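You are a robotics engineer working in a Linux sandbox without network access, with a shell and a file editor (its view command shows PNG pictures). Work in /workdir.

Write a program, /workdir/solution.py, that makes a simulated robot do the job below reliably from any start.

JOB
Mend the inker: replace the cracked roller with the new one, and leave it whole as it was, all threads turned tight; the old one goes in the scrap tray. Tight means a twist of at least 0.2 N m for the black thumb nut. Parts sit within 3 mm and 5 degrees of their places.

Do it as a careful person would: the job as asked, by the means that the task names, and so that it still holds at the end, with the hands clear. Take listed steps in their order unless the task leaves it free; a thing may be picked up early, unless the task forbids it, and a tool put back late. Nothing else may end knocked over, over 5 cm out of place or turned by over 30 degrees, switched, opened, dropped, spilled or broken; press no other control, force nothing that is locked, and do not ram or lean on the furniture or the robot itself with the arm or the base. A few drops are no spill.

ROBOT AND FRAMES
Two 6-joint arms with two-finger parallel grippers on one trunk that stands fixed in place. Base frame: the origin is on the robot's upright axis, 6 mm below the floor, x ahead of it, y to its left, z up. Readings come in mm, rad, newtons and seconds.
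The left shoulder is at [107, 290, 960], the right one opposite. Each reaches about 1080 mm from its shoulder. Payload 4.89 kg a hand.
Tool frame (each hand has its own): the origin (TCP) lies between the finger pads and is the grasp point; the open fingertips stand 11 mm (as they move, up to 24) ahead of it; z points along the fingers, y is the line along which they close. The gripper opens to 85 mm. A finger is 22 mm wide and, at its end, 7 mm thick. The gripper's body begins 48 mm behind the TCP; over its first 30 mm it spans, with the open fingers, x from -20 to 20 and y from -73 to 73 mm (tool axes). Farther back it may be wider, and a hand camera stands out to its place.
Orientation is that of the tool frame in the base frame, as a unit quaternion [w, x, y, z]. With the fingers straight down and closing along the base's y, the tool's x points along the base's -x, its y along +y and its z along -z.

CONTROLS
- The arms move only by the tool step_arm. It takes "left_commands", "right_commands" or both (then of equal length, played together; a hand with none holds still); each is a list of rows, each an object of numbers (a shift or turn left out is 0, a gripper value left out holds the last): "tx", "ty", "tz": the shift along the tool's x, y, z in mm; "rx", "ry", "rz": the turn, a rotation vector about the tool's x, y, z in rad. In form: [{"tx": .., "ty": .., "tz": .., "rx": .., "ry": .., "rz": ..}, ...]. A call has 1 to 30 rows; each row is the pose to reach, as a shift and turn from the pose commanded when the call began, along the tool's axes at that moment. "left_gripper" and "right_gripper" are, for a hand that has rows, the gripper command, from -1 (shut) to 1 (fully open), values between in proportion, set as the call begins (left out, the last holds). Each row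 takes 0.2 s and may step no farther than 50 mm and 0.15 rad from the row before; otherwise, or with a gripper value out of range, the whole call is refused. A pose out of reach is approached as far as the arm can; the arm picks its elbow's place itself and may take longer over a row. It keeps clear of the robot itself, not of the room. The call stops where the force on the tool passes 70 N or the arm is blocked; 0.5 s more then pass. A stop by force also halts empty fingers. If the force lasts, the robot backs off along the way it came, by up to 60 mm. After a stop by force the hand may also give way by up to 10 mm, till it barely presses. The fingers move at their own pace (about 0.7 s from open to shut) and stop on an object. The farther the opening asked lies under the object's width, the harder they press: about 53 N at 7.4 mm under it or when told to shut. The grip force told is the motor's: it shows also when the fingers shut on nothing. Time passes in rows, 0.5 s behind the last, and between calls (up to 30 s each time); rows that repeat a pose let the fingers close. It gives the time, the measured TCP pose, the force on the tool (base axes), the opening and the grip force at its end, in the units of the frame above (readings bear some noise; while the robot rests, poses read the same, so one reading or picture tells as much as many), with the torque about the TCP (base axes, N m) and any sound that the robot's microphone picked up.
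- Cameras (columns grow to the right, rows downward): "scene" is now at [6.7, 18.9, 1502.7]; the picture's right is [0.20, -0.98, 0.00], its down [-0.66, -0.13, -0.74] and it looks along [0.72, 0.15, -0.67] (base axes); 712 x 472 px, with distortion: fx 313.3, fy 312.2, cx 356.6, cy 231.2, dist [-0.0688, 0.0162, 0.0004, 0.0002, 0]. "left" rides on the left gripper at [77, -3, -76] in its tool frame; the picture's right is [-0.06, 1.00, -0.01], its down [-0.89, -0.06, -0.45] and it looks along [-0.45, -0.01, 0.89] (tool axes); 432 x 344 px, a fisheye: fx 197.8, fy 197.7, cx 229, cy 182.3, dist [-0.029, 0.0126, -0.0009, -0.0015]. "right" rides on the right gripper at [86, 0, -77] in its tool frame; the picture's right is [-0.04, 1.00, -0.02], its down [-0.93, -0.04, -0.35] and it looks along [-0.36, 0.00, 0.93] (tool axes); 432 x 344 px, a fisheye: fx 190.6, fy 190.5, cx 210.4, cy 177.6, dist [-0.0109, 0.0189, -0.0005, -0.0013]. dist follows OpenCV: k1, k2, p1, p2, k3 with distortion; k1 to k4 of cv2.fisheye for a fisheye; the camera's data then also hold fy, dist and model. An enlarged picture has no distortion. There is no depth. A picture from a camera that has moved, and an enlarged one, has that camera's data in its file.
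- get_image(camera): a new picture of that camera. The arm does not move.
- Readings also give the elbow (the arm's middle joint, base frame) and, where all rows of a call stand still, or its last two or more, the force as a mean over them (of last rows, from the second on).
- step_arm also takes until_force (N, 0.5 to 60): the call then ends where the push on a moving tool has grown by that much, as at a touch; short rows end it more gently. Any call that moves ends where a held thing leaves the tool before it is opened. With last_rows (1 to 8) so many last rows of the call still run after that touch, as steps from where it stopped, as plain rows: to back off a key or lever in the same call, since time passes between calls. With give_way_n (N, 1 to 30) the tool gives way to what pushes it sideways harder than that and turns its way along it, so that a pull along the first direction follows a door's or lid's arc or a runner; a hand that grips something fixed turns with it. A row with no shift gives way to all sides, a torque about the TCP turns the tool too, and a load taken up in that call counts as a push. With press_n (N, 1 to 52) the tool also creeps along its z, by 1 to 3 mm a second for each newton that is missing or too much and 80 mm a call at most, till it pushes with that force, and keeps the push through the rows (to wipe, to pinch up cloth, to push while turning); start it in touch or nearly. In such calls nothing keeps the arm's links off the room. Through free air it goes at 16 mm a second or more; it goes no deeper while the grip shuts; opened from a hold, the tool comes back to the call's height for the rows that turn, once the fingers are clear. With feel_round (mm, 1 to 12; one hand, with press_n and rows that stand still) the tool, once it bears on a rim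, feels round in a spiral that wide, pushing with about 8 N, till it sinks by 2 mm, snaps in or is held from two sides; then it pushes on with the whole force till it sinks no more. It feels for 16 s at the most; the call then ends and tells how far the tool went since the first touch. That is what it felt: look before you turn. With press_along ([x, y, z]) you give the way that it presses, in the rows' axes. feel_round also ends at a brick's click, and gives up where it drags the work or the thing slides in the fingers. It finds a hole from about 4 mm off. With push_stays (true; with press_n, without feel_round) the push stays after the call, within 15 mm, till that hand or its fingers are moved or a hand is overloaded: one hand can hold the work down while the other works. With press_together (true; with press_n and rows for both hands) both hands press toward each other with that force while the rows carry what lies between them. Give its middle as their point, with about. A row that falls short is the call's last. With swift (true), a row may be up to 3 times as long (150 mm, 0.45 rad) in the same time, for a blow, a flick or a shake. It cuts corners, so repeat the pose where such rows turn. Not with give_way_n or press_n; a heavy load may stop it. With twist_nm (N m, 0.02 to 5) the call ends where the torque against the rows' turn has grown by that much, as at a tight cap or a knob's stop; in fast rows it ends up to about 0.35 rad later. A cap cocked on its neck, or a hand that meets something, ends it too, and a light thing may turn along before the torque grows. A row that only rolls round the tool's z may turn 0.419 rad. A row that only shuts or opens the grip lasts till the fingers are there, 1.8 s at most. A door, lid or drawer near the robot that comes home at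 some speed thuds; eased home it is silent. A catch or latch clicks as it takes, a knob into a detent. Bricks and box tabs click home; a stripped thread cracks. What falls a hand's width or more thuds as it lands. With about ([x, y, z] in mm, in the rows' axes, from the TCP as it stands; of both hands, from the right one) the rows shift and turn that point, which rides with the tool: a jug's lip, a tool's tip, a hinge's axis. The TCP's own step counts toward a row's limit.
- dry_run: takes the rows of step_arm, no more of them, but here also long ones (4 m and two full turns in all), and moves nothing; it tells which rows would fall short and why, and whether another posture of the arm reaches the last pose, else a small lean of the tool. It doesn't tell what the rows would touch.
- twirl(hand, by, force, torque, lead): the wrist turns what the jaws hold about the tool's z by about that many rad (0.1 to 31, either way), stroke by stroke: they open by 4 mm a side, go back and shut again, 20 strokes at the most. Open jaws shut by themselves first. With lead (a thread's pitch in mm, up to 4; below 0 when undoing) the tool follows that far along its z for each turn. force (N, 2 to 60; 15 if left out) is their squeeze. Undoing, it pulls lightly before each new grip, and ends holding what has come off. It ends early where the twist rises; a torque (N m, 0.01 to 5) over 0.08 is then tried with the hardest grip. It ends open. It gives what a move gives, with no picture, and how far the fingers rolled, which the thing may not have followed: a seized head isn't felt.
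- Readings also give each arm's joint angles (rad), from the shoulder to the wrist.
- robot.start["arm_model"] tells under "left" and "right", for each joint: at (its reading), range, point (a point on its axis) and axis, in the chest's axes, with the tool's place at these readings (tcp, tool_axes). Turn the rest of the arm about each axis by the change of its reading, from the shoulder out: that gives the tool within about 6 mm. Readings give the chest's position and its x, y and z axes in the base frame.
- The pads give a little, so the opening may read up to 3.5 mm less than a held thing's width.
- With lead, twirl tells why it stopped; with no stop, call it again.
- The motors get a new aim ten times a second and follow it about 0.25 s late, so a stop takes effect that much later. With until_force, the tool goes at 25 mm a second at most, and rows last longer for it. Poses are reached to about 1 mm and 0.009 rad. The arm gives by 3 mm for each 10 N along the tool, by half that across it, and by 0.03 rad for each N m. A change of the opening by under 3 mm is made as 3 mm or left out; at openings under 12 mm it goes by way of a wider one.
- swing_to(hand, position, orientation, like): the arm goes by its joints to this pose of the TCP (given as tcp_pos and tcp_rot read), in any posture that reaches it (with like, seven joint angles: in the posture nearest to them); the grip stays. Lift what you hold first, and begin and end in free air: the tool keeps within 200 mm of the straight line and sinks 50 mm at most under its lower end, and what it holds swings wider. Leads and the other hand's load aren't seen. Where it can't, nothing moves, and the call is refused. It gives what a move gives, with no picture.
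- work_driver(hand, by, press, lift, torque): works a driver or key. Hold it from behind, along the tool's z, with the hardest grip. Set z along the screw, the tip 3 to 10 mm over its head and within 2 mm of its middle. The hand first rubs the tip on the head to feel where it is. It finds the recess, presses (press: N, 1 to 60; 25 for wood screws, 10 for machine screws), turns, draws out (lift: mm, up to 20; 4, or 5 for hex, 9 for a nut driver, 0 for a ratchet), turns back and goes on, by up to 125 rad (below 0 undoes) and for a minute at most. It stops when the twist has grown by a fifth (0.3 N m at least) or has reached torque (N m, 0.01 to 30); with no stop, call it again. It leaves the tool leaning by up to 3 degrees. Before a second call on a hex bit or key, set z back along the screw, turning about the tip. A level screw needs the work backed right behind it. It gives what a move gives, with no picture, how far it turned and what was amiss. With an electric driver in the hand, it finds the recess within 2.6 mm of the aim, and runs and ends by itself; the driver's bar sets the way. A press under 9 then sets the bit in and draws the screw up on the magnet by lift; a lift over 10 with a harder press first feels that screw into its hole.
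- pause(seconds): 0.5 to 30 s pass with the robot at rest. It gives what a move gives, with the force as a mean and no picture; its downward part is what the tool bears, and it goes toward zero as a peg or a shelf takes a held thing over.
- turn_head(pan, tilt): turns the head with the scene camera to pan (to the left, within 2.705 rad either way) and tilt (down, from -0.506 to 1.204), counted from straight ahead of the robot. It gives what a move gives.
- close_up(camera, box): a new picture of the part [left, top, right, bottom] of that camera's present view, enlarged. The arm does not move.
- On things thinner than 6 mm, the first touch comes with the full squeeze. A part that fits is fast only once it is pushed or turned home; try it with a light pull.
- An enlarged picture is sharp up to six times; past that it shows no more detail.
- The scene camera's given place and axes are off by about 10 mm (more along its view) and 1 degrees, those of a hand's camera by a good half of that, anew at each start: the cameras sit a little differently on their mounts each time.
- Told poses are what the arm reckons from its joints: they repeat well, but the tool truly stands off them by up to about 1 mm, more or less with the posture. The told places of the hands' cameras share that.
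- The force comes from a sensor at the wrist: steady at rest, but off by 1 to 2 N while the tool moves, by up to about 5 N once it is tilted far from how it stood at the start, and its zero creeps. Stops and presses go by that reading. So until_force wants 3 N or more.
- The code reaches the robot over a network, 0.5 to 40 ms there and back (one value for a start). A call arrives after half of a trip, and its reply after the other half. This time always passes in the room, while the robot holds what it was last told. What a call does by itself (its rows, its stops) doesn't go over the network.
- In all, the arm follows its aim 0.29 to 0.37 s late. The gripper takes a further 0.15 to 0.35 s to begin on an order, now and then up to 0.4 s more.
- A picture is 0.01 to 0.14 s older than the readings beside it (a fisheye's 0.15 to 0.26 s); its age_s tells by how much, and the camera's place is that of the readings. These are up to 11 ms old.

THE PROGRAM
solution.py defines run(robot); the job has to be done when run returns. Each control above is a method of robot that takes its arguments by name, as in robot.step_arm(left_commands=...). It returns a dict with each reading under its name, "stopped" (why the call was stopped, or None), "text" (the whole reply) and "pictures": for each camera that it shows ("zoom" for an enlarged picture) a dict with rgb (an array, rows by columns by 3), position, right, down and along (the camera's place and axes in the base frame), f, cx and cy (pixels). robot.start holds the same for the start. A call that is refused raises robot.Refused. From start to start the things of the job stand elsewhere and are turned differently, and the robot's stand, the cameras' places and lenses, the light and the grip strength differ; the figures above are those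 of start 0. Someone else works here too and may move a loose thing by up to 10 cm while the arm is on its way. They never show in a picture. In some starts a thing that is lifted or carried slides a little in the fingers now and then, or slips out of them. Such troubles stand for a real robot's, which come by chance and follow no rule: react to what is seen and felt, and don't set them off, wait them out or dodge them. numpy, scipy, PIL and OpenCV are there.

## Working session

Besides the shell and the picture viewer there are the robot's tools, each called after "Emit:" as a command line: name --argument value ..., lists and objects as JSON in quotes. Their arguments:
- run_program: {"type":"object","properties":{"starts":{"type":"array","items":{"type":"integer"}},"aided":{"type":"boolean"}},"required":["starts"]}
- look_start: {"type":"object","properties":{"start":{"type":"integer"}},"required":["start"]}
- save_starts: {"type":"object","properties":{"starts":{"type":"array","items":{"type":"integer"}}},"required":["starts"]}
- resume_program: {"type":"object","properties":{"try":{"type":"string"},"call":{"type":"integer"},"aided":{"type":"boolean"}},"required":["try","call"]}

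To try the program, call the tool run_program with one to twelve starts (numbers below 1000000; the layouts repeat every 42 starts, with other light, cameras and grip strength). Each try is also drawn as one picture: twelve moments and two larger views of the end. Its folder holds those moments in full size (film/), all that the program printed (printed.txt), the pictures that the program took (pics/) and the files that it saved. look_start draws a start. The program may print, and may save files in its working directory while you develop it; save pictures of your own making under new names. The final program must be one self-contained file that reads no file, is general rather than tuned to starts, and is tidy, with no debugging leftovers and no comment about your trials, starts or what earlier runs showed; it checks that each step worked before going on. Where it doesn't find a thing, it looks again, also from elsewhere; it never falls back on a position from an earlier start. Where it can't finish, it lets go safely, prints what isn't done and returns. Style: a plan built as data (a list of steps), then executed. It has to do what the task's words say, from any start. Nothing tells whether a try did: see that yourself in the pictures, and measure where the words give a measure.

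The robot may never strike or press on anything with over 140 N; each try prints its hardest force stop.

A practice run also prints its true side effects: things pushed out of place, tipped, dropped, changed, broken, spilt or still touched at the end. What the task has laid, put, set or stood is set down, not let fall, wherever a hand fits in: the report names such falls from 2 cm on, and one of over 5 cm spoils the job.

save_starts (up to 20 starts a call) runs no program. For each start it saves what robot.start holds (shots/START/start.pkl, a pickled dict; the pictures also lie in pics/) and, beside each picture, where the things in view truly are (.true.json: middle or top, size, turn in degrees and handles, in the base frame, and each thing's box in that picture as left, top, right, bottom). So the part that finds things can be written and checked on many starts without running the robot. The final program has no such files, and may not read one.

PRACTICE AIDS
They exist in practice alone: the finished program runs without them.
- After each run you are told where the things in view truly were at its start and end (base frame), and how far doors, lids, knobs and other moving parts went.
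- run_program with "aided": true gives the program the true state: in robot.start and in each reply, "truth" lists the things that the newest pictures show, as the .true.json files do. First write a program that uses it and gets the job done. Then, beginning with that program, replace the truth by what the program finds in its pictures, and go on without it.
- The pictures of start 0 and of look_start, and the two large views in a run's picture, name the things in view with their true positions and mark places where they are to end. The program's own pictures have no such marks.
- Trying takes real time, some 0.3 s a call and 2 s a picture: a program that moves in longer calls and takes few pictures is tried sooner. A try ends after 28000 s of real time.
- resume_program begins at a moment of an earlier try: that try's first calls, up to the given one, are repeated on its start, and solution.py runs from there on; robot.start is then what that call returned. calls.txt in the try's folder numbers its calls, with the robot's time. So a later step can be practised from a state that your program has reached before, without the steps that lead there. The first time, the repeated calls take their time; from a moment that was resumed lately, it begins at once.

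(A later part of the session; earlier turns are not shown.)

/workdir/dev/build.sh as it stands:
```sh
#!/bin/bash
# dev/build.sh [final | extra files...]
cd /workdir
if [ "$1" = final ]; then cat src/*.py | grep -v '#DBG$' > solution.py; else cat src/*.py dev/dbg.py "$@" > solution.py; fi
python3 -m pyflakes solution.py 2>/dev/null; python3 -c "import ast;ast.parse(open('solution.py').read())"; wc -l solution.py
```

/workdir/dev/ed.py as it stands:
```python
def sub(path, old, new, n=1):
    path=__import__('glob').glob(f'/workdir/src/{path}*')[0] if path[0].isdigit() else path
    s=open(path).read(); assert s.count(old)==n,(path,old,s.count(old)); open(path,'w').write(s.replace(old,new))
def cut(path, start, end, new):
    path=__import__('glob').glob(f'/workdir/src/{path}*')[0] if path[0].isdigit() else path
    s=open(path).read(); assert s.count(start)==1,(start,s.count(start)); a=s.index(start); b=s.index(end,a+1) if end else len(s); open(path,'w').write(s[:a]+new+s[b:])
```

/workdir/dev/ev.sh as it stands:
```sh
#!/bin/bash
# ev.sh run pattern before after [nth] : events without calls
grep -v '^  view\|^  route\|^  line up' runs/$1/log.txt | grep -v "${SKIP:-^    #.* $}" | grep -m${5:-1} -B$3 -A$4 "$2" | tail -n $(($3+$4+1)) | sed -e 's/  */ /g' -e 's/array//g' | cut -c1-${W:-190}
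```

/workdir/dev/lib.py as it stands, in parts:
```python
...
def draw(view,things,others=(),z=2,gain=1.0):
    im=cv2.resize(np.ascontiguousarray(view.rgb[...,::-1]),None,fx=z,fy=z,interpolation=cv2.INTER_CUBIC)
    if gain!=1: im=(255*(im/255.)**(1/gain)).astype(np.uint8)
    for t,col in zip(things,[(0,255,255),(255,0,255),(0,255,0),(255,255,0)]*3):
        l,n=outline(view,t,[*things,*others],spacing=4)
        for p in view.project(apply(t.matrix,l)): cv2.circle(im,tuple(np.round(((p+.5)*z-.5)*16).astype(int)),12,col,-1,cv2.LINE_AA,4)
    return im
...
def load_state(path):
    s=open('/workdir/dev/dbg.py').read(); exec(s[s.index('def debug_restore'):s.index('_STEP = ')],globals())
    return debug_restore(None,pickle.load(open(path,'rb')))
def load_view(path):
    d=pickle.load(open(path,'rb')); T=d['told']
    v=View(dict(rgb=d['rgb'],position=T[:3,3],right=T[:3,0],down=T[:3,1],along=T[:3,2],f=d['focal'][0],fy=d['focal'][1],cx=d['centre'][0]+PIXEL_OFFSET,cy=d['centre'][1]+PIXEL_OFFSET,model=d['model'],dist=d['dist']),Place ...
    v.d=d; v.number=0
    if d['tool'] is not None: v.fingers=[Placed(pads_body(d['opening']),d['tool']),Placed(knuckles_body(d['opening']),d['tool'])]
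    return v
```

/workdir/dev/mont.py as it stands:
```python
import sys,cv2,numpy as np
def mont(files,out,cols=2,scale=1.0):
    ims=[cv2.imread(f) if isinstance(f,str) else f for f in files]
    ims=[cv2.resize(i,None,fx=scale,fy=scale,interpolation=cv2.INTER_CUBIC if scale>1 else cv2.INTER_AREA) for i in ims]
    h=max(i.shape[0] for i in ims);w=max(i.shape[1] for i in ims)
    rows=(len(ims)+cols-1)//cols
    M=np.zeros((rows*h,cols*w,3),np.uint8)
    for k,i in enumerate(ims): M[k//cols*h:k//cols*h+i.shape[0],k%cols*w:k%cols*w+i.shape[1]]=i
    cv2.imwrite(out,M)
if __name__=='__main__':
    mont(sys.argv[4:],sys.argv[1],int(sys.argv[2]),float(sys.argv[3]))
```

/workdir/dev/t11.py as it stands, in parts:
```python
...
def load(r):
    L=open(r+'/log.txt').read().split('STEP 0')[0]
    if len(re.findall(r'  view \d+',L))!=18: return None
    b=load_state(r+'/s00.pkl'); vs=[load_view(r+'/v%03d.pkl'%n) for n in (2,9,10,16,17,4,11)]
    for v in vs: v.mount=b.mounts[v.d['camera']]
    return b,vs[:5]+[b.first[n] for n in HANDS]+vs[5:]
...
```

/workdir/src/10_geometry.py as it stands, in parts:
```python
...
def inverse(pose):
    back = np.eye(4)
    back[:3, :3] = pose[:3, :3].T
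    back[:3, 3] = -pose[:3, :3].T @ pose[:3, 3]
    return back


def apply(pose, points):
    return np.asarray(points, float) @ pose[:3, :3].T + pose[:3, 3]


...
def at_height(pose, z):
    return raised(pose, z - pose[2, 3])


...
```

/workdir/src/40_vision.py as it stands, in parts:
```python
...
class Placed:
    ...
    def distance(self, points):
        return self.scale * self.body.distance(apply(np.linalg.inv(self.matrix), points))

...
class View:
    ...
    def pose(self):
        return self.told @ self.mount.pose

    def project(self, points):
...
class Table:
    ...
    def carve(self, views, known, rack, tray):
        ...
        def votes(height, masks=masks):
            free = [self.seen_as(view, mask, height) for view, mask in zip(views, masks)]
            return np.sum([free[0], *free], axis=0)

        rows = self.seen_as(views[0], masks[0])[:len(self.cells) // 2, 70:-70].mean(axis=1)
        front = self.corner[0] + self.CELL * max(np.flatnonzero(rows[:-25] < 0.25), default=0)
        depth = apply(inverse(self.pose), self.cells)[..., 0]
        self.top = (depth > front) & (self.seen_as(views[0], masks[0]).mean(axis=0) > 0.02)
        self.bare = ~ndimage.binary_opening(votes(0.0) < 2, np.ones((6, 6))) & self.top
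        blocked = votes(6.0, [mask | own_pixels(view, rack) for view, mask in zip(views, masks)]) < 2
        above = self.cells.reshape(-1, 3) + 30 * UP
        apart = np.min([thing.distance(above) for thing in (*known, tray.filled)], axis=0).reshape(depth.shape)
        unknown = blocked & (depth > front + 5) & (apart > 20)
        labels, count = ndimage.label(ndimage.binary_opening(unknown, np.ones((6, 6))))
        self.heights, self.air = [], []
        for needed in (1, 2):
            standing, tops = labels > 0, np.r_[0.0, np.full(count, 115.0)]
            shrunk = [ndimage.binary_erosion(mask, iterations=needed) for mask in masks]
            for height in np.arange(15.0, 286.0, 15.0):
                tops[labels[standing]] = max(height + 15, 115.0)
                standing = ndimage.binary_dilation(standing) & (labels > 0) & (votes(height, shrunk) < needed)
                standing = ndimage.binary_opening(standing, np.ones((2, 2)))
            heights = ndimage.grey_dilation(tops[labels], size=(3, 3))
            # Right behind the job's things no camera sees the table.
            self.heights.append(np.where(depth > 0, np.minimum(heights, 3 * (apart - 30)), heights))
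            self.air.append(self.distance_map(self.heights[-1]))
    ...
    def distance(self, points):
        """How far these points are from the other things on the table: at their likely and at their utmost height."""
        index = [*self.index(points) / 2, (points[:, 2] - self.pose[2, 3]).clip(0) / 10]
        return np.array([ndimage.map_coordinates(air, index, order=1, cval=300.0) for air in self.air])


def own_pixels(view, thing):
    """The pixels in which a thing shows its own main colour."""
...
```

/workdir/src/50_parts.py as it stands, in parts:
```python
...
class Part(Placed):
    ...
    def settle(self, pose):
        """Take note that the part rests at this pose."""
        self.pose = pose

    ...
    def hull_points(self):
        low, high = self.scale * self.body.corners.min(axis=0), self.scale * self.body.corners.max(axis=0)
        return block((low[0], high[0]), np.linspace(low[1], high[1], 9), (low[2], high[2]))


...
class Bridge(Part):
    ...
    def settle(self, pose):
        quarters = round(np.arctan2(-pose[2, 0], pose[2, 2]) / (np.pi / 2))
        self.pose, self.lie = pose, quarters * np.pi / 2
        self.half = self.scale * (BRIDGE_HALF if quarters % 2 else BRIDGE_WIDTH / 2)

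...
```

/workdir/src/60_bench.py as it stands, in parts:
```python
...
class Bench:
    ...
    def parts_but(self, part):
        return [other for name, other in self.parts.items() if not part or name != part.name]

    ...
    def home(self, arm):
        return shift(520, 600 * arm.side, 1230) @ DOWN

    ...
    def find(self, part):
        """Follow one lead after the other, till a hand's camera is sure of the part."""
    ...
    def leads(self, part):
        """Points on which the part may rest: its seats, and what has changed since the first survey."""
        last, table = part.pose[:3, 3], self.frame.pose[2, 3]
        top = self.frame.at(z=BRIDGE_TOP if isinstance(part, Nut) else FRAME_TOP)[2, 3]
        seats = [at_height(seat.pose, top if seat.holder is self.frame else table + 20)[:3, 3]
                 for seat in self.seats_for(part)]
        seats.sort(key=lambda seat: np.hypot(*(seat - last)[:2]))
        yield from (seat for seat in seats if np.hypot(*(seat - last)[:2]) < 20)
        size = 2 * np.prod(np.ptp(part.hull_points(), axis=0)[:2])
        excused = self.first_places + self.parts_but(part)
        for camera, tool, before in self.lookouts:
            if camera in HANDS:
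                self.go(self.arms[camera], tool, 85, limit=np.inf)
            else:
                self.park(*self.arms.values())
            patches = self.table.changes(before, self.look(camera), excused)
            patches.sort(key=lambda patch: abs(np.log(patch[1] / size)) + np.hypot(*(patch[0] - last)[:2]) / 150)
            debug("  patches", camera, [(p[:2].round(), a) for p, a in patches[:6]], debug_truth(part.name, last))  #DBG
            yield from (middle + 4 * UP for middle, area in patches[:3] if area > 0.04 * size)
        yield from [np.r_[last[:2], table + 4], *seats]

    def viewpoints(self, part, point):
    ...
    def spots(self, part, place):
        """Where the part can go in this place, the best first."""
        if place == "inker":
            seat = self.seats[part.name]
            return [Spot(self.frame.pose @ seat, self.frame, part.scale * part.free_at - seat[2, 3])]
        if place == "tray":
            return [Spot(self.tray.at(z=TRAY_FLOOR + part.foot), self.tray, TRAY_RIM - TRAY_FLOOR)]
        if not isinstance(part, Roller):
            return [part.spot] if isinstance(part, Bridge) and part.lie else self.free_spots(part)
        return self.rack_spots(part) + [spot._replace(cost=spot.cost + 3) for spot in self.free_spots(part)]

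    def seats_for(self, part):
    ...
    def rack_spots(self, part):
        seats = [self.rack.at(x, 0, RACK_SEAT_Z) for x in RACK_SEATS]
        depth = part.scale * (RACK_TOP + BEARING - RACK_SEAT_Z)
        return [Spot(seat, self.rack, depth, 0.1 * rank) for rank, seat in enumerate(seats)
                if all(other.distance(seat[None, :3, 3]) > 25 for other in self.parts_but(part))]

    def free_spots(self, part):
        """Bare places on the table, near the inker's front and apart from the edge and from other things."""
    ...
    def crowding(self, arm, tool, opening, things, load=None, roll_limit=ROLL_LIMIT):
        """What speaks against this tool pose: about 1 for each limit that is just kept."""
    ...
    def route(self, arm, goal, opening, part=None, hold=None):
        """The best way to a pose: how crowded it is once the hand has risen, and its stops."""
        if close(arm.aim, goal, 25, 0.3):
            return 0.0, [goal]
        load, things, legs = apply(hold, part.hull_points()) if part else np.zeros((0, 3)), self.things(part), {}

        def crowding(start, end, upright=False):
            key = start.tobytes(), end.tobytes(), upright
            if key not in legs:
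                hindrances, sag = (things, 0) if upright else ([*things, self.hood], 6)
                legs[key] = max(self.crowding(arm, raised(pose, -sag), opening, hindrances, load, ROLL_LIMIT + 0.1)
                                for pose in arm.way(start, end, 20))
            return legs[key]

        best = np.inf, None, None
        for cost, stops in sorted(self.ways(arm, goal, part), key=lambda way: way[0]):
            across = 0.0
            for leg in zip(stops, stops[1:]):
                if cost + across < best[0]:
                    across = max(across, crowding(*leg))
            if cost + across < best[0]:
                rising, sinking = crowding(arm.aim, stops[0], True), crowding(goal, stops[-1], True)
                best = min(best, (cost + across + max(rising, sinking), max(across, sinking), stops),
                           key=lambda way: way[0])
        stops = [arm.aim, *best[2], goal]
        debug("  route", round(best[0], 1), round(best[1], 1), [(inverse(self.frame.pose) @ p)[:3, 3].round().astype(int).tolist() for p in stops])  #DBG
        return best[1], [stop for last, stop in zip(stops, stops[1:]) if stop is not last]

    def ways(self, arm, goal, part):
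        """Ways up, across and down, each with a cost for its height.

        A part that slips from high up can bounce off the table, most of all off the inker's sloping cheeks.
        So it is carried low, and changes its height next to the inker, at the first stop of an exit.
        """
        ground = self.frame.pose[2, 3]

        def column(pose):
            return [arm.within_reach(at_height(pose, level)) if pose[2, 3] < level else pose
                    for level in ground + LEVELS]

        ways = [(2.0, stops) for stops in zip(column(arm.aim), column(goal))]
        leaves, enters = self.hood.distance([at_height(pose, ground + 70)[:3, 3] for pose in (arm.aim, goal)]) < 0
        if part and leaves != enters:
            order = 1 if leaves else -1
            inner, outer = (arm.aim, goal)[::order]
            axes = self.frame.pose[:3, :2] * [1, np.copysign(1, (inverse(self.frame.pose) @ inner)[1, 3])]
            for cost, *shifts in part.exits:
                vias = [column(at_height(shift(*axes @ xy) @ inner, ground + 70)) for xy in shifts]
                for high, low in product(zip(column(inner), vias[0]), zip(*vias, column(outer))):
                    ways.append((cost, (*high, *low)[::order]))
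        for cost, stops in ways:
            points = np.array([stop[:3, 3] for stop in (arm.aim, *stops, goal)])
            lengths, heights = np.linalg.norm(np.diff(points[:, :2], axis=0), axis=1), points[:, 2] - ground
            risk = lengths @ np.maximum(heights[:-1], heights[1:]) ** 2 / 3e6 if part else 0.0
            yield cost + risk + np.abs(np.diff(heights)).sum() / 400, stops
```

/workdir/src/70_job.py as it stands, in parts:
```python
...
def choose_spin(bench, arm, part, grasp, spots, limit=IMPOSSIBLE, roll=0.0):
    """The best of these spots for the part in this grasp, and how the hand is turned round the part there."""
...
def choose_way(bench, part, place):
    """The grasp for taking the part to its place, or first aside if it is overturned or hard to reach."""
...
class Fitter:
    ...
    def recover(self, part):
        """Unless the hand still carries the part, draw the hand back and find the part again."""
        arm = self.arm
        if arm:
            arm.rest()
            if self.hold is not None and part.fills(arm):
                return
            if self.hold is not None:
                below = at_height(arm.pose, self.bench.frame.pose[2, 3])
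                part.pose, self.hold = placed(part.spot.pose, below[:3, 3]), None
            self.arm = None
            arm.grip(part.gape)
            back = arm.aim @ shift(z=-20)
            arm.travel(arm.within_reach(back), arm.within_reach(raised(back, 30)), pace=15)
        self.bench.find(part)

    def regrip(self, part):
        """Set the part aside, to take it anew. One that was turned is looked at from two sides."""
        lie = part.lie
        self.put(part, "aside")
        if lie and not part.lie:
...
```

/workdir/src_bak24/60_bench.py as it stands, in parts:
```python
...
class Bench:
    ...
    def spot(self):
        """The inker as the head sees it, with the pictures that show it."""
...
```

View /tmp/a.png

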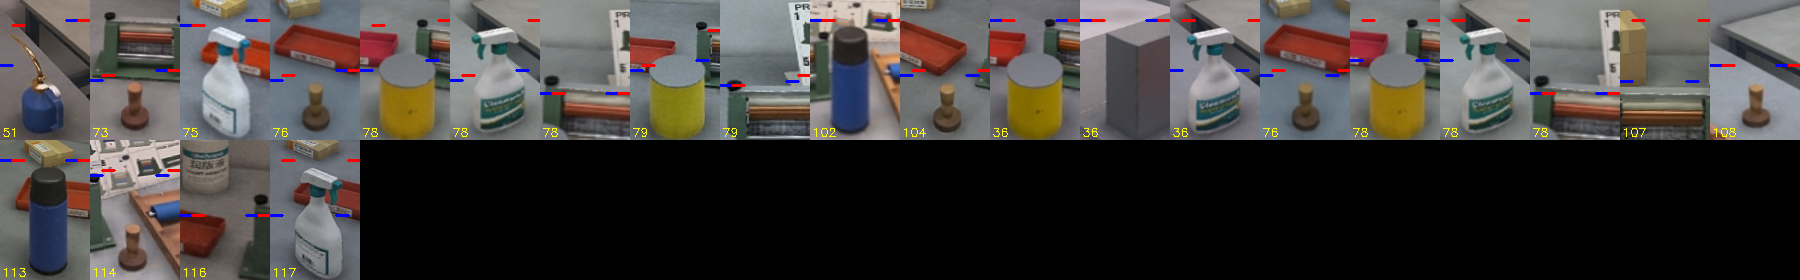

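```bash
cd /workdir && cat > /tmp/e.py <<'E'
import sys; sys.path.insert(0,'dev')
from ed import *
sub('40','''        blocked = votes(6.0, [mask | own_pixels(view, rack) for view, mask in zip(views, masks)]) < 2
''','''        with_rack = [mask | own_pixels(view, rack) for view, mask in zip(views, masks)]
        blocked = votes(6.0, with_rack) < 2
''')
sub('40','for needed in (1, 2):','for needed, clear in ((1, with_rack), (2, masks)):')
sub('40','iterations=needed) for mask in masks]','iterations=needed) for mask in clear]')
E
python3 /tmp/e.py; OMP_NUM_THREADS=1 python3 dev/t11.py
```

```text
39
```

View /tmp/a.png

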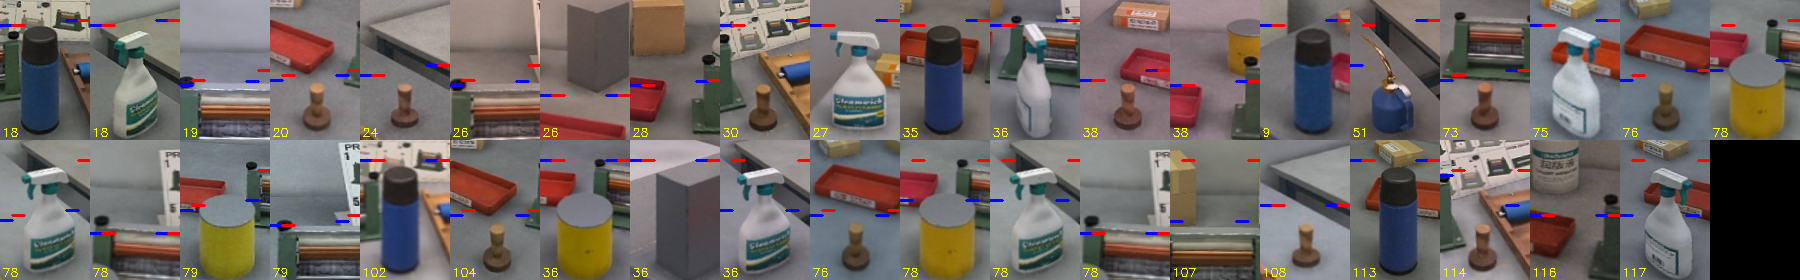

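```bash
cd /workdir && cat > /tmp/e.py <<'E'
import sys; sys.path.insert(0,'dev')
from ed import *
sub('60','''        if not isinstance(part, Roller):
            return [part.spot] if isinstance(part, Bridge) and part.lie else self.free_spots(part)
        return self.rack_spots(part) + [spot._replace(cost=spot.cost + 3) for spot in self.free_spots(part)]
''','''        if isinstance(part, Bridge):
            return [part.spot] if part.lie else self.free_spots(part)
        if isinstance(part, Nut):
            return [spot._replace(cost=spot.cost + self.hardship(part, spot.pose)) for spot in self.free_spots(part)]
        return self.rack_spots(part) + [spot._replace(cost=spot.cost + 3) for spot in self.free_spots(part)]

    def hardship(self, nut, pose):
        """What speaks against turning the nut on from this pose, if it is still overturned there."""
        nut, things = copy(nut), self.things(nut)
        nut.settle(pose)
        nut.cramped = False
        grasps = sorted(nut.grasps(), key=lambda pair: pair[0])[:2] if nut.lie else []
        costs = [self.crowding(arm, nut.pose @ spin @ grasp, nut.gape, things)
                 for arm, spin, (_, grasp) in product(self.arms.values(), nut.spins[::9], grasps)]
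        return min(min(costs, default=0.0), 20.0)
''')
sub('60','sorted(self.ways(arm, goal, part), key','sorted(self.ways(arm, goal, part, load), key')
sub('60','def ways(self, arm, goal, part):','def ways(self, arm, goal, part, load):')
sub('60','''                for high, low in product(''','''                landing = apply(at_height(vias[0][0], ground + 18), load)
                cost += 1.5 * any(other.distance(landing).min() < 18 for other in self.parts_but(part))
                for high, low in product(''')
sub('60','''So it is carried low, and changes its height next to the inker, at the first stop of an exit.''',
'''So it is carried low, and changes its height at the first stop of an exit, best with no other part below.''')
sub('70','''        self.bench.find(part)

    def regrip''','''        self.bench.find(part)
        for other in self.bench.parts_but(part):
            if not other.spot.holder and other.distance(apply(part.pose, part.hull_points())).min() < 15:
                self.bench.find(other)

    def regrip''')
sub('70','''"""Unless the hand still carries the part, draw the hand back and find the part again."""''',
'''"""Unless the hand still carries the part, draw it back and find the part again, with any that it has met."""''')
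E
python3 /tmp/e.py; cat > /tmp/t.py <<'E'
exec(open('/workdir/dev/lib.py').read())
import time
b=load_state('runs/026_start114/m198.pkl'); p=b.parts['right nut']; p.stray=True
for a in b.arms.values(): a.aim=a.pose=b.home(a)
for i in range(3):
    t=time.time(); c,arm,g,spin=choose_way(b,p,'aside'); c2,spot,sp=choose_spin(b,arm,p,g,b.spots(p,'aside'))
    print(c,p.cramped,(inverse(b.frame.pose)@spot.pose)[:3,2:4].T,time.time()-t); p.settle(spot.pose); p.spot=spot; p.stray=p.cramped=False
    if not p.lie: break
E
python3 /tmp/t.py; SKIP='^    #\|weigh' W=170 dev/ev.sh 026_start110 "met something" 8 7
```

```text
  choice 78.46 ('right', array([-13.74,   0.  ,  16.14,   0.  ,  -0.79,   0.  ]), array([0., 0., 0.]))
  choice 2.84 ('left', array([-18.12,   0.  ,  -0.  ,  -0.  ,  -1.57,  -0.  ]), array([0., 0., 0.]))
2.843377885257625 True [[  -0.71    0.71    0.  ]
 [-120.     15.     15.59]] 1.8457705974578857
  choice 5.41 ('right', array([-13.74,  -0.  ,  16.14,  -1.2 ,  -0.  ,   2.9 ]), array([0., 0., 0.]))
5.408454492984536 False [[   0.      0.      1.  ]
 [-120.     15.     10.11]] 0.6743483543395996
DROP copper roller [-49.67 -0.48 245.29]
MISHAP 190 TEST DROP of copper roller
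 patches scene [(([ 554., -210.]), 6025.0), (([ 527., -514.]), 1225.0)] truth [601.0, -222.0, 758.0] yaw -13.0 tilt 46
 examine [ 553.94 -210.44 742.41] 0.66 [ 599.14 -220.92 763.21] [ -2.01 0.32 -13.29]
 found copper roller 0.6 [ 599.94 -221.95 758.54] [ 0.12 0.08 -12.79] 0.0 0.0 truth [601.0, -222.0, 758.0] yaw -13.0 tilt 46
 choice 0.36 ('right', ([-0. , -0. , 7.93, 0. , -0. , 1.57]), ([0., 0., 0.]))
 choice 0.36 ('right', ([-0. , -0. , 7.93, 0. , -0. , 1.57]), ([0., 0., 0.]))
 confirm copper roller 0.82 [ 1.17 -0.73 -0.58 -0.09 -0. -0.17] [ 600.92 -222.92 757.96] truth [601.0, -222.0, 758.0] yaw -13.0 tilt 46
MISHAP 207 the fingers met something on their way to the copper roller
 patches scene [(([ 552., -213.]), 6025.0), (([ 527., -514.]), 1250.0)] truth [601.0, -222.0, 758.0] yaw -13.0 tilt 46
 examine [ 552.38 -212.88 742.41] 0.69 [ 599.27 -221.26 761.25] [ -2.08 0.24 -13.31]
 found copper roller 0.61 [ 599.63 -222.32 758.74] [ 0.14 -0.03 -12.75] 0.0 0.0 truth [601.0, -222.0, 758.0] yaw -13.0 tilt 46
 choice 0.39 ('right', ([-0. , 0. , 7.93, -0. , -0. , -1.57]), ([0., 0., 0.]))
 choice 0.39 ('right', ([-0. , 0. , 7.93, -0. , -0. , -1.57]), ([0., 0., 0.]))
 confirm copper roller 0.75 [ 1.26 0.99 -1.01 -0.28 0. -0.28] [ 601.07 -221.64 757.73] truth [601.0, -222.0, 758.0] yaw -13.0 tilt 46
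MISHAP 224 the fingers met something on their way to the copper roller
```

```bash
cd /workdir && cat > /tmp/e.py <<'E'
import sys; sys.path.insert(0,'dev')
from ed import *
sub('70','''.min() < 15:
                self.bench.find(other)
''','''.min() < 20:
                with suppress(Trouble):
                    self.bench.find(other)
''')
sub('60','''        yield from [np.r_[last[:2], table + 4], *seats]
''','''        loose = [other.pose[:3, 3] for other in self.parts_but(part) if not other.spot.holder]
        yield from [np.r_[point[:2], table + 4] for point in (last, *loose)] + seats
''')
E
python3 /tmp/e.py; dev/build.sh dev/x_drop.py
```

```text
2197 solution.py
```

Emit:
run_program --starts '[110,114,118,119,120,121,122,123]' --aided true

```text
start 110: the simulator could not run this start; take another

start 114: the simulator could not run this start; take another

start 118: the simulator could not run this start; take another

start 119: the simulator could not run this start; take another

start 120: the simulator could not run this start; take another

start 121: the simulator could not run this start; take another

start 122: the simulator could not run this start; take another

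start 123: the simulator could not run this start; take another
```

```bash
cd /workdir; df -h /workdir /tmp | cat; du -sh runs shots; free -m; ls -d runs/027* 2>/dev/null; ps aux --sort=-%cpu | head -4 | cut -c1-150
```

```text
Filesystem      Size  Used Avail Use% Mounted on
/dev/vda        252G   24G   58G  30% /
/dev/vda        252G   24G   58G  30% /
23G	runs
163M	shots
               total        used        free      shared  buff/cache   available
Mem:            3983         399        2954          13         901        3584
Swap:              0           0           0
runs/027_start110
runs/027_start114
runs/027_start118
runs/027_start119
runs/027_start120
runs/027_start121
runs/027_start122
runs/027_start123
USER       PID %CPU %MEM    VSZ   RSS TTY      STAT START   TIME COMMAND
root      3893  0.4  0.0      0     0 ?        I    12:40   2:00 [kdamond.0]
root         1  0.4  0.3  67024 14416 ?        S<Ll 09:43   2:47 /process_api --firecracker-init --addr 0.0.0.0:2024 --max-ws-buffer-size 32768 --bloc
```

```bash
cd /workdir && ls -la runs/027_start110 runs/027_start123 | head -20; tail -3 runs/027_start110/*.txt 2>/dev/null | cut -c1-200; du -sh runs/026_start108 runs/026_start108/pics; du -ch runs/026_start108/*.pkl | tail -1
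```

```text
runs/027_start110:
total 209824
drwxr-xr-x   4 agent agent     4096 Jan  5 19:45 .
drwxr-xr-x 132 agent agent     4096 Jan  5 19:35 ..
drwxr-xr-x   2 agent agent    24576 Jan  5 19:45 .link
-rw-r--r--   1 agent agent     7649 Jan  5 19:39 c032.png
-rw-r--r--   1 agent agent    10203 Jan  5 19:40 c037.png
-rw-r--r--   1 agent agent     6833 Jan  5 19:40 c038.png
-rw-r--r--   1 agent agent     8022 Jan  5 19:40 c041.png
-rw-r--r--   1 agent agent    61260 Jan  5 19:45 log.txt
-rw-r--r--   1 agent agent 12732001 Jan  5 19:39 m190.pkl
-rw-r--r--   1 agent agent    81129 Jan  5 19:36 map.png
-rw-r--r--   1 agent agent   153567 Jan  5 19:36 o019.jpg
-rw-r--r--   1 agent agent   147739 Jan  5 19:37 o020.jpg
-rw-r--r--   1 agent agent   143837 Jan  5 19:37 o021.jpg
-rw-r--r--   1 agent agent   154479 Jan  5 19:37 o022.jpg
-rw-r--r--   1 agent agent   150058 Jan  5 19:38 o023.jpg
-rw-r--r--   1 agent agent   146687 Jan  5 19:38 o024.jpg
-rw-r--r--   1 agent agent   158025 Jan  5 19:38 o025.jpg
-rw-r--r--   1 agent agent   158308 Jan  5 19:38 o026.jpg
247M	runs/026_start108
220M	total
```

```bash
cd /workdir && for r in runs/027*; do echo $r $(grep -c MISHAP $r/log.txt) $(grep STEP $r/log.txt | tail -1) $(stat -c %y $r/log.txt | cut -c12-19); done; SKIP='^    #\|weigh' W=150 dev/ev.sh 027_start110 "MISHAP" 0 14
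```

```text
runs/027_start110 1 STEP 11 right nut inker calls 419 wall 562 cpu 74 19:45:25
runs/027_start114 4 STEP 10 left nut inker calls 410 wall 595 cpu 105 19:45:25
runs/027_start118 5 STEP 11 right nut inker calls 466 wall 620 cpu 94 19:45:25
runs/027_start119 2 STEP 10 left nut inker calls 380 wall 565 cpu 102 19:45:25
runs/027_start120 2 STEP 8 cream roller inker calls 452 wall 611 cpu 74 19:45:27
runs/027_start121 6 STEP 5 cracked roller tray calls 306 wall 429 cpu 68 19:45:24
runs/027_start122 0 STEP 11 right nut inker calls 453 wall 558 cpu 46 19:45:24
runs/027_start123 2 STEP 11 right nut inker calls 424 wall 517 cpu 53 19:45:25
MISHAP 190 TEST DROP of copper roller
 patches scene [(([ 560., -212.]), 5150.0), (([ 527., -514.]), 1150.0)] truth [608.0, -228.0, 758.0] yaw -11.0 tilt 13
 examine [ 560.16 -211.86 742.05] 0.73 [ 607.8 -228. 758.08] [ -1.3 0.13 -11.4 ]
 examine [ 526.86 -513.92 742.05] 0.7 [ 549.31 -523.18 757.59] [ -0.06 0.01 -12.13]
 patches left [(([ 574., -209.]), 3200.0), (([ 634., -228.]), 100.0), (([815., 92.]), 100.0), (([1061., 164.]), 150.0), (([1114., 222.]), 100.0)] trut
 patches left [(([ 630., -231.]), 2575.0), (([ 570., -216.]), 2200.0)] truth [608.0, -228.0, 758.0] yaw -11.0 tilt 13
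 examine [ 629.63 -231.44 742.05] 0.71 [ 607.86 -227.93 757.18] [ -1.22 0.1 -10.86]
 found copper roller 0.7 [ 607.83 -227.94 757.54] [ 0.01 0.02 -11.01] 0.0 0.0 truth [608.0, -228.0, 758.0] yaw -11.0 tilt 13
 patches scene [(([ 568., -215.]), 6025.0), (([ 528., -509.]), 1050.0)] truth [579.0, -217.0, 750.0] yaw -11.0 tilt 0
 examine [ 568.36 -214.83 742.05] 0.93 [ 579.18 -217.23 755.4 ] [ 0.26 0.11 -10.75]
 found bridge 0.83 [ 578.97 -217.58 754.44] [ 0.01 -0.14 -10.85] 0.0 0.0 truth [579.0, -217.0, 750.0] yaw -11.0 tilt 0
 choice 941.84 ('right', ([-0. , -0. , 11.93, 0. , -0. , 1.57]), ([ 0., -12., 0.]))
 choice 2.12 ('right', ([-0. , 0. , 17.93, -0. , -0. , -1.57]), ([ 0., 28., 0.]))
 confirm copper roller 0.68 [ 0.1 1. 0.48 -0.13 0. 0.07] [ 608.12 -226.97 758.01] truth [608.0, -228.0, 758.0] yaw -11.0 tilt 13
 in hand copper roller 0.74 [ 0.08 -0.13 -0.25 -0.34 0. 0.01] [ 627.25 -535.58 804.22] truth [627.0, -536.0, 804.0] yaw -12.0 tilt 41
```

```bash
cd /workdir && for s in 114 118 121; do grep "MISHAP" runs/027_start$s/log.txt | cut -c1-110; echo; done; find runs/00* runs/01* runs/02[0-5]* -maxdepth 1 \( -name 's0[1-9].pkl' -o -name 's1[0-9].pkl' \) -delete; du -sh runs; SKIP='^    #\|weigh' W=150 dev/ev.sh 027_start121 "STEP 5" 0 34
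```

```text
MISHAP 165 TEST DROP of right nut
MISHAP 240 TEST DROP of copper roller
MISHAP 318 TEST DROP of cream roller
MISHAP 435 the left arm stopped in row 12 (left hand): the held thing left the tool; the commanded pose is now

MISHAP 145 TEST DROP of right nut
MISHAP 280 TEST DROP of cracked roller
MISHAP 305 TEST DROP of new roller
MISHAP 344 TEST DROP of cream roller
MISHAP 378 the left nut is not where it was

MISHAP 170 TEST DROP of bridge
MISHAP 225 TEST DROP of copper roller
MISHAP 319 TEST DROP of cracked roller
MISHAP 358 the cracked roller does not go down
MISHAP 367 the cracked roller does not go down
MISHAP 369 the left arm stopped in row 19 (left hand): the held thing left the tool; the commanded pose is now

16G	runs
STEP 5 cracked roller tray calls 306 wall 429 cpu 68
 choice 5.29 ('left', ([ 0. , 1.51, 12.28, -0.1 , 0.1 , 1.57]), ([ 0., -40., 0.]))
 confirm cracked roller 0.83 [-0.11 1.23 -1.27 0.16 -0. 0.22] [ 839.16 -235.23 821.1 ] truth [838.0, -236.0, 822.0] yaw -12.0 tilt 5
DROP cracked roller [-130.52 196.81 85.9 ]
MISHAP 319 TEST DROP of cracked roller
 patches scene [(([708., -10.]), 10200.0), (([888., 20.]), 13450.0), (([1040., 7.]), 9750.0), (([1055., 146.]), 675.0), (([ 603., -496.]), 1625.0), ((
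 examine [708.36 -10.03 752.8 ] 0.55 [707.17 -10.36 770.36] [ -0.15 0.1 -21.77]
 found cracked roller 0.53 [707.05 -9.18 771.63] [ -0.14 0.03 -21.71] 0.0 0.0 truth [707.0, -10.0, 771.0] yaw -21.0 tilt 60
 patches scene [(([ 650., -196.]), 6175.0), (([898., 19.]), 13575.0), (([1040., 7.]), 9700.0), (([ 603., -496.]), 1600.0), (([671., 8.]), 750.0), (([1
 examine [ 649.72 -196.36 752.8 ] 0.91 [ 663.17 -200.14 763.98] [ 0.8 -1.36 -11.62]
 found bridge 0.8 [ 663.31 -199.5 764.76] [ -0.05 -0.17 -11.72] 0.0 0.0 truth [663.0, -200.0, 759.0] yaw -12.0 tilt 0
 choice 3.53 ('left', ([-0. , 1.51, 12.28, -0.1 , -0.1 , -1.57]), ([0., 0., 0.]))
 choice 2.61 ('right', ([ 0. , 2.46, 9.2 , -0.21, 0.21, 1.56]), ([0., 0., 0.]))
 confirm cracked roller 0.59 [ 0.71 0.16 -0.88 -0.31 0. 0.09] [707.77 -9.3 770.74] truth [707.0, -10.0, 771.0] yaw -21.0 tilt 60
 in hand cracked roller 0.7 [ 0.25 0.44 -0.78 0.24 0. 0.01] [941.7 33.93 829.47] truth [941.0, 34.0, 830.0] yaw -11.0 tilt 72
 tray red 0.94 12858 [946.55 32.17 748.8 ] truth [974.0, 32.0, 753.0] yaw -1.0 tilt None
 lowered True [-1.18 -0.68 22.19]
MISHAP 358 the cracked roller does not go down
 in hand cracked roller 0.69 [-0.02 -0.01 0.35 -0.06 0. 0.02] [941.01 33.65 831.5 ] truth [940.0, 33.0, 832.0] yaw -11.0 tilt 72
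 tray red 0.94 12534 [946.55 32.17 748.8 ] truth [974.0, 32.0, 753.0] yaw -1.0 tilt None
 lowered True [-0.98 -0.55 22.02]
MISHAP 367 the cracked roller does not go down
MISHAP 369 the left arm stopped in row 19 (left hand): the held thing left the tool; the commanded pose is now the measured one
 patches scene [(([ 721., -263.]), 5700.0), (([898., 12.]), 13400.0), (([1039., 7.]), 9650.0), (([ 827., -305.]), 1200.0), (([ 603., -496.]), 1625.0),
 examine [ 721.48 -262.77 752.8 ] 0.3 [ 781.89 -265.58 775.61] [ 1.11 -1.09 -87.92]
 examine [898.17 12.46 752.8 ] 0.31 [889.18 -26.08 777.18] [-4.97 0.14 -2.6 ]
 examine [1038.88 7.11 752.8 ] 0.29 [1017.71 -16.54 773.95] [ 2.43 -0.05 0.27]
 patches left [(([ 731., -301.]), 11400.0), (([882., 10.]), 8700.0), (([1026., 4.]), 8600.0), (([ 656., -535.]), 1050.0), (([1034., 146.]), 700.0), ((
 examine [ 731.28 -301.26 752.8 ] 0.27 [ 782.3 -268.18 773.45] [ 1.15 -1.19 -91.6 ]
 patches left [(([ 698., -287.]), 11075.0), (([890., 6.]), 9225.0), (([ 643., -538.]), 1900.0), (([ 964., -661.]), 4175.0), (([ 700., -159.]), 200.0),
 examine [ 698.18 -286.6 752.8 ] 0.12 [ 727.44 -347.61 771.81] [ 3.59 -0.41 -9.74]
 examine [ 642.92 -537.57 752.8 ] 0.71 [ 696.71 -513.45 767.55] [ 2.69 -0.06 -10.64]
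```

```bash
cd /workdir && grep '^tray' runs/027_start121/log.txt; grep -B1 "tray red" runs/027_start121/log.txt | cut -c1-60; cat dev/mont.py | head -20; grep -h "tray red" runs/02[3-7]*/log.txt | sed -e 's/[][,]/ /g' | awk '{printf "%s:%d,%d ", $3, $5-$9, $6-$10}'
```

```text
tray [946.55  32.17 748.8 ] -11.865018720458044 [120. 230.]
  view 67 left
  tray red 0.94 12858 [946.55  32.17 748.8 ] truth [974.0, 3
--
  view 69 left
  tray red 0.94 12534 [946.55  32.17 748.8 ] truth [974.0, 3
import sys,cv2,numpy as np
def mont(files,out,cols=2,scale=1.0):
    ims=[cv2.imread(f) if isinstance(f,str) else f for f in files]
    ims=[cv2.resize(i,None,fx=scale,fy=scale,interpolation=cv2.INTER_CUBIC if scale>1 else cv2.INTER_AREA) for i in ims]
    h=max(i.shape[0] for i in ims);w=max(i.shape[1] for i in ims)
    rows=(len(ims)+cols-1)//cols
    M=np.zeros((rows*h,cols*w,3),np.uint8)
    for k,i in enumerate(ims): M[k//cols*h:k//cols*h+i.shape[0],k%cols*w:k%cols*w+i.shape[1]]=i
    cv2.imwrite(out,M)
if __name__=='__main__':
    mont(sys.argv[4:],sys.argv[1],int(sys.argv[2]),float(sys.argv[3]))
1.0:1,4 1.0:1,-1 1.0:0,2 1.0:1,1 1.0:0,0 1.0:0,0 1.0:-2,-3 1.0:-1,3 1.0:0,-2 1.0:0,0 1.0:0,-2 1.0:2,0 1.0:-1,-1 1.0:1,2 1.0:1,0 1.0:0,0 1.0:3,0 1.0:4,0 1.0:1,0 1.0:3,3 1.0:0,0 1.0:2,3 1.0:0,0 1.0:0,2 1.0:1,0 1.0:2,3 1.0:-13,-4 1.0:0,0 0.99:3,-8 1.0:0,0 1.0:1,2 1.0:1,-2 1.0:2,0 1.0:2,2 1.0:0,3 1.0:2,3 0.94:-27,0 0.94:-27,0 1.0:0,-2 1.0:0,6 
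```

```bash
cd /workdir && ls runs/027_start121/pics 2>/dev/null | head -3; python3 - <<'E'
exec(open('/workdir/dev/lib.py').read())
r='runs/027_start121/'
sc=[f for f in sorted(glob.glob(r+'v*.pkl')) if (lambda d:d['camera']=='scene' and d['model']=='radial')(pickle.load(open(f,'rb')))]
print(sc)
b=load_state(r+'s00.pkl'); ims=[]
for f in [sc[1]]+sc[-4:]:
    v=load_view(f); v.mount=b.mounts['scene']; c=v.project(b.tray.pose[:3,3]).astype(int)*4
    ims.append(draw(v,[b.tray],z=4)[c[1]-150:c[1]+250,c[0]-200:c[0]+400])
ims.append(cv2.resize(cv2.imread(r+'o067.jpg'),(502,400)))
mont(ims,'/tmp/a.png',3)
E
```

```text
000_left.json
000_left.png
000_right.json
['runs/027_start121/v001.pkl', 'runs/027_start121/v002.pkl', 'runs/027_start121/v026.pkl', 'runs/027_start121/v036.pkl', 'runs/027_start121/v059.pkl', 'runs/027_start121/v062.pkl', 'runs/027_start121/v070.pkl']
```

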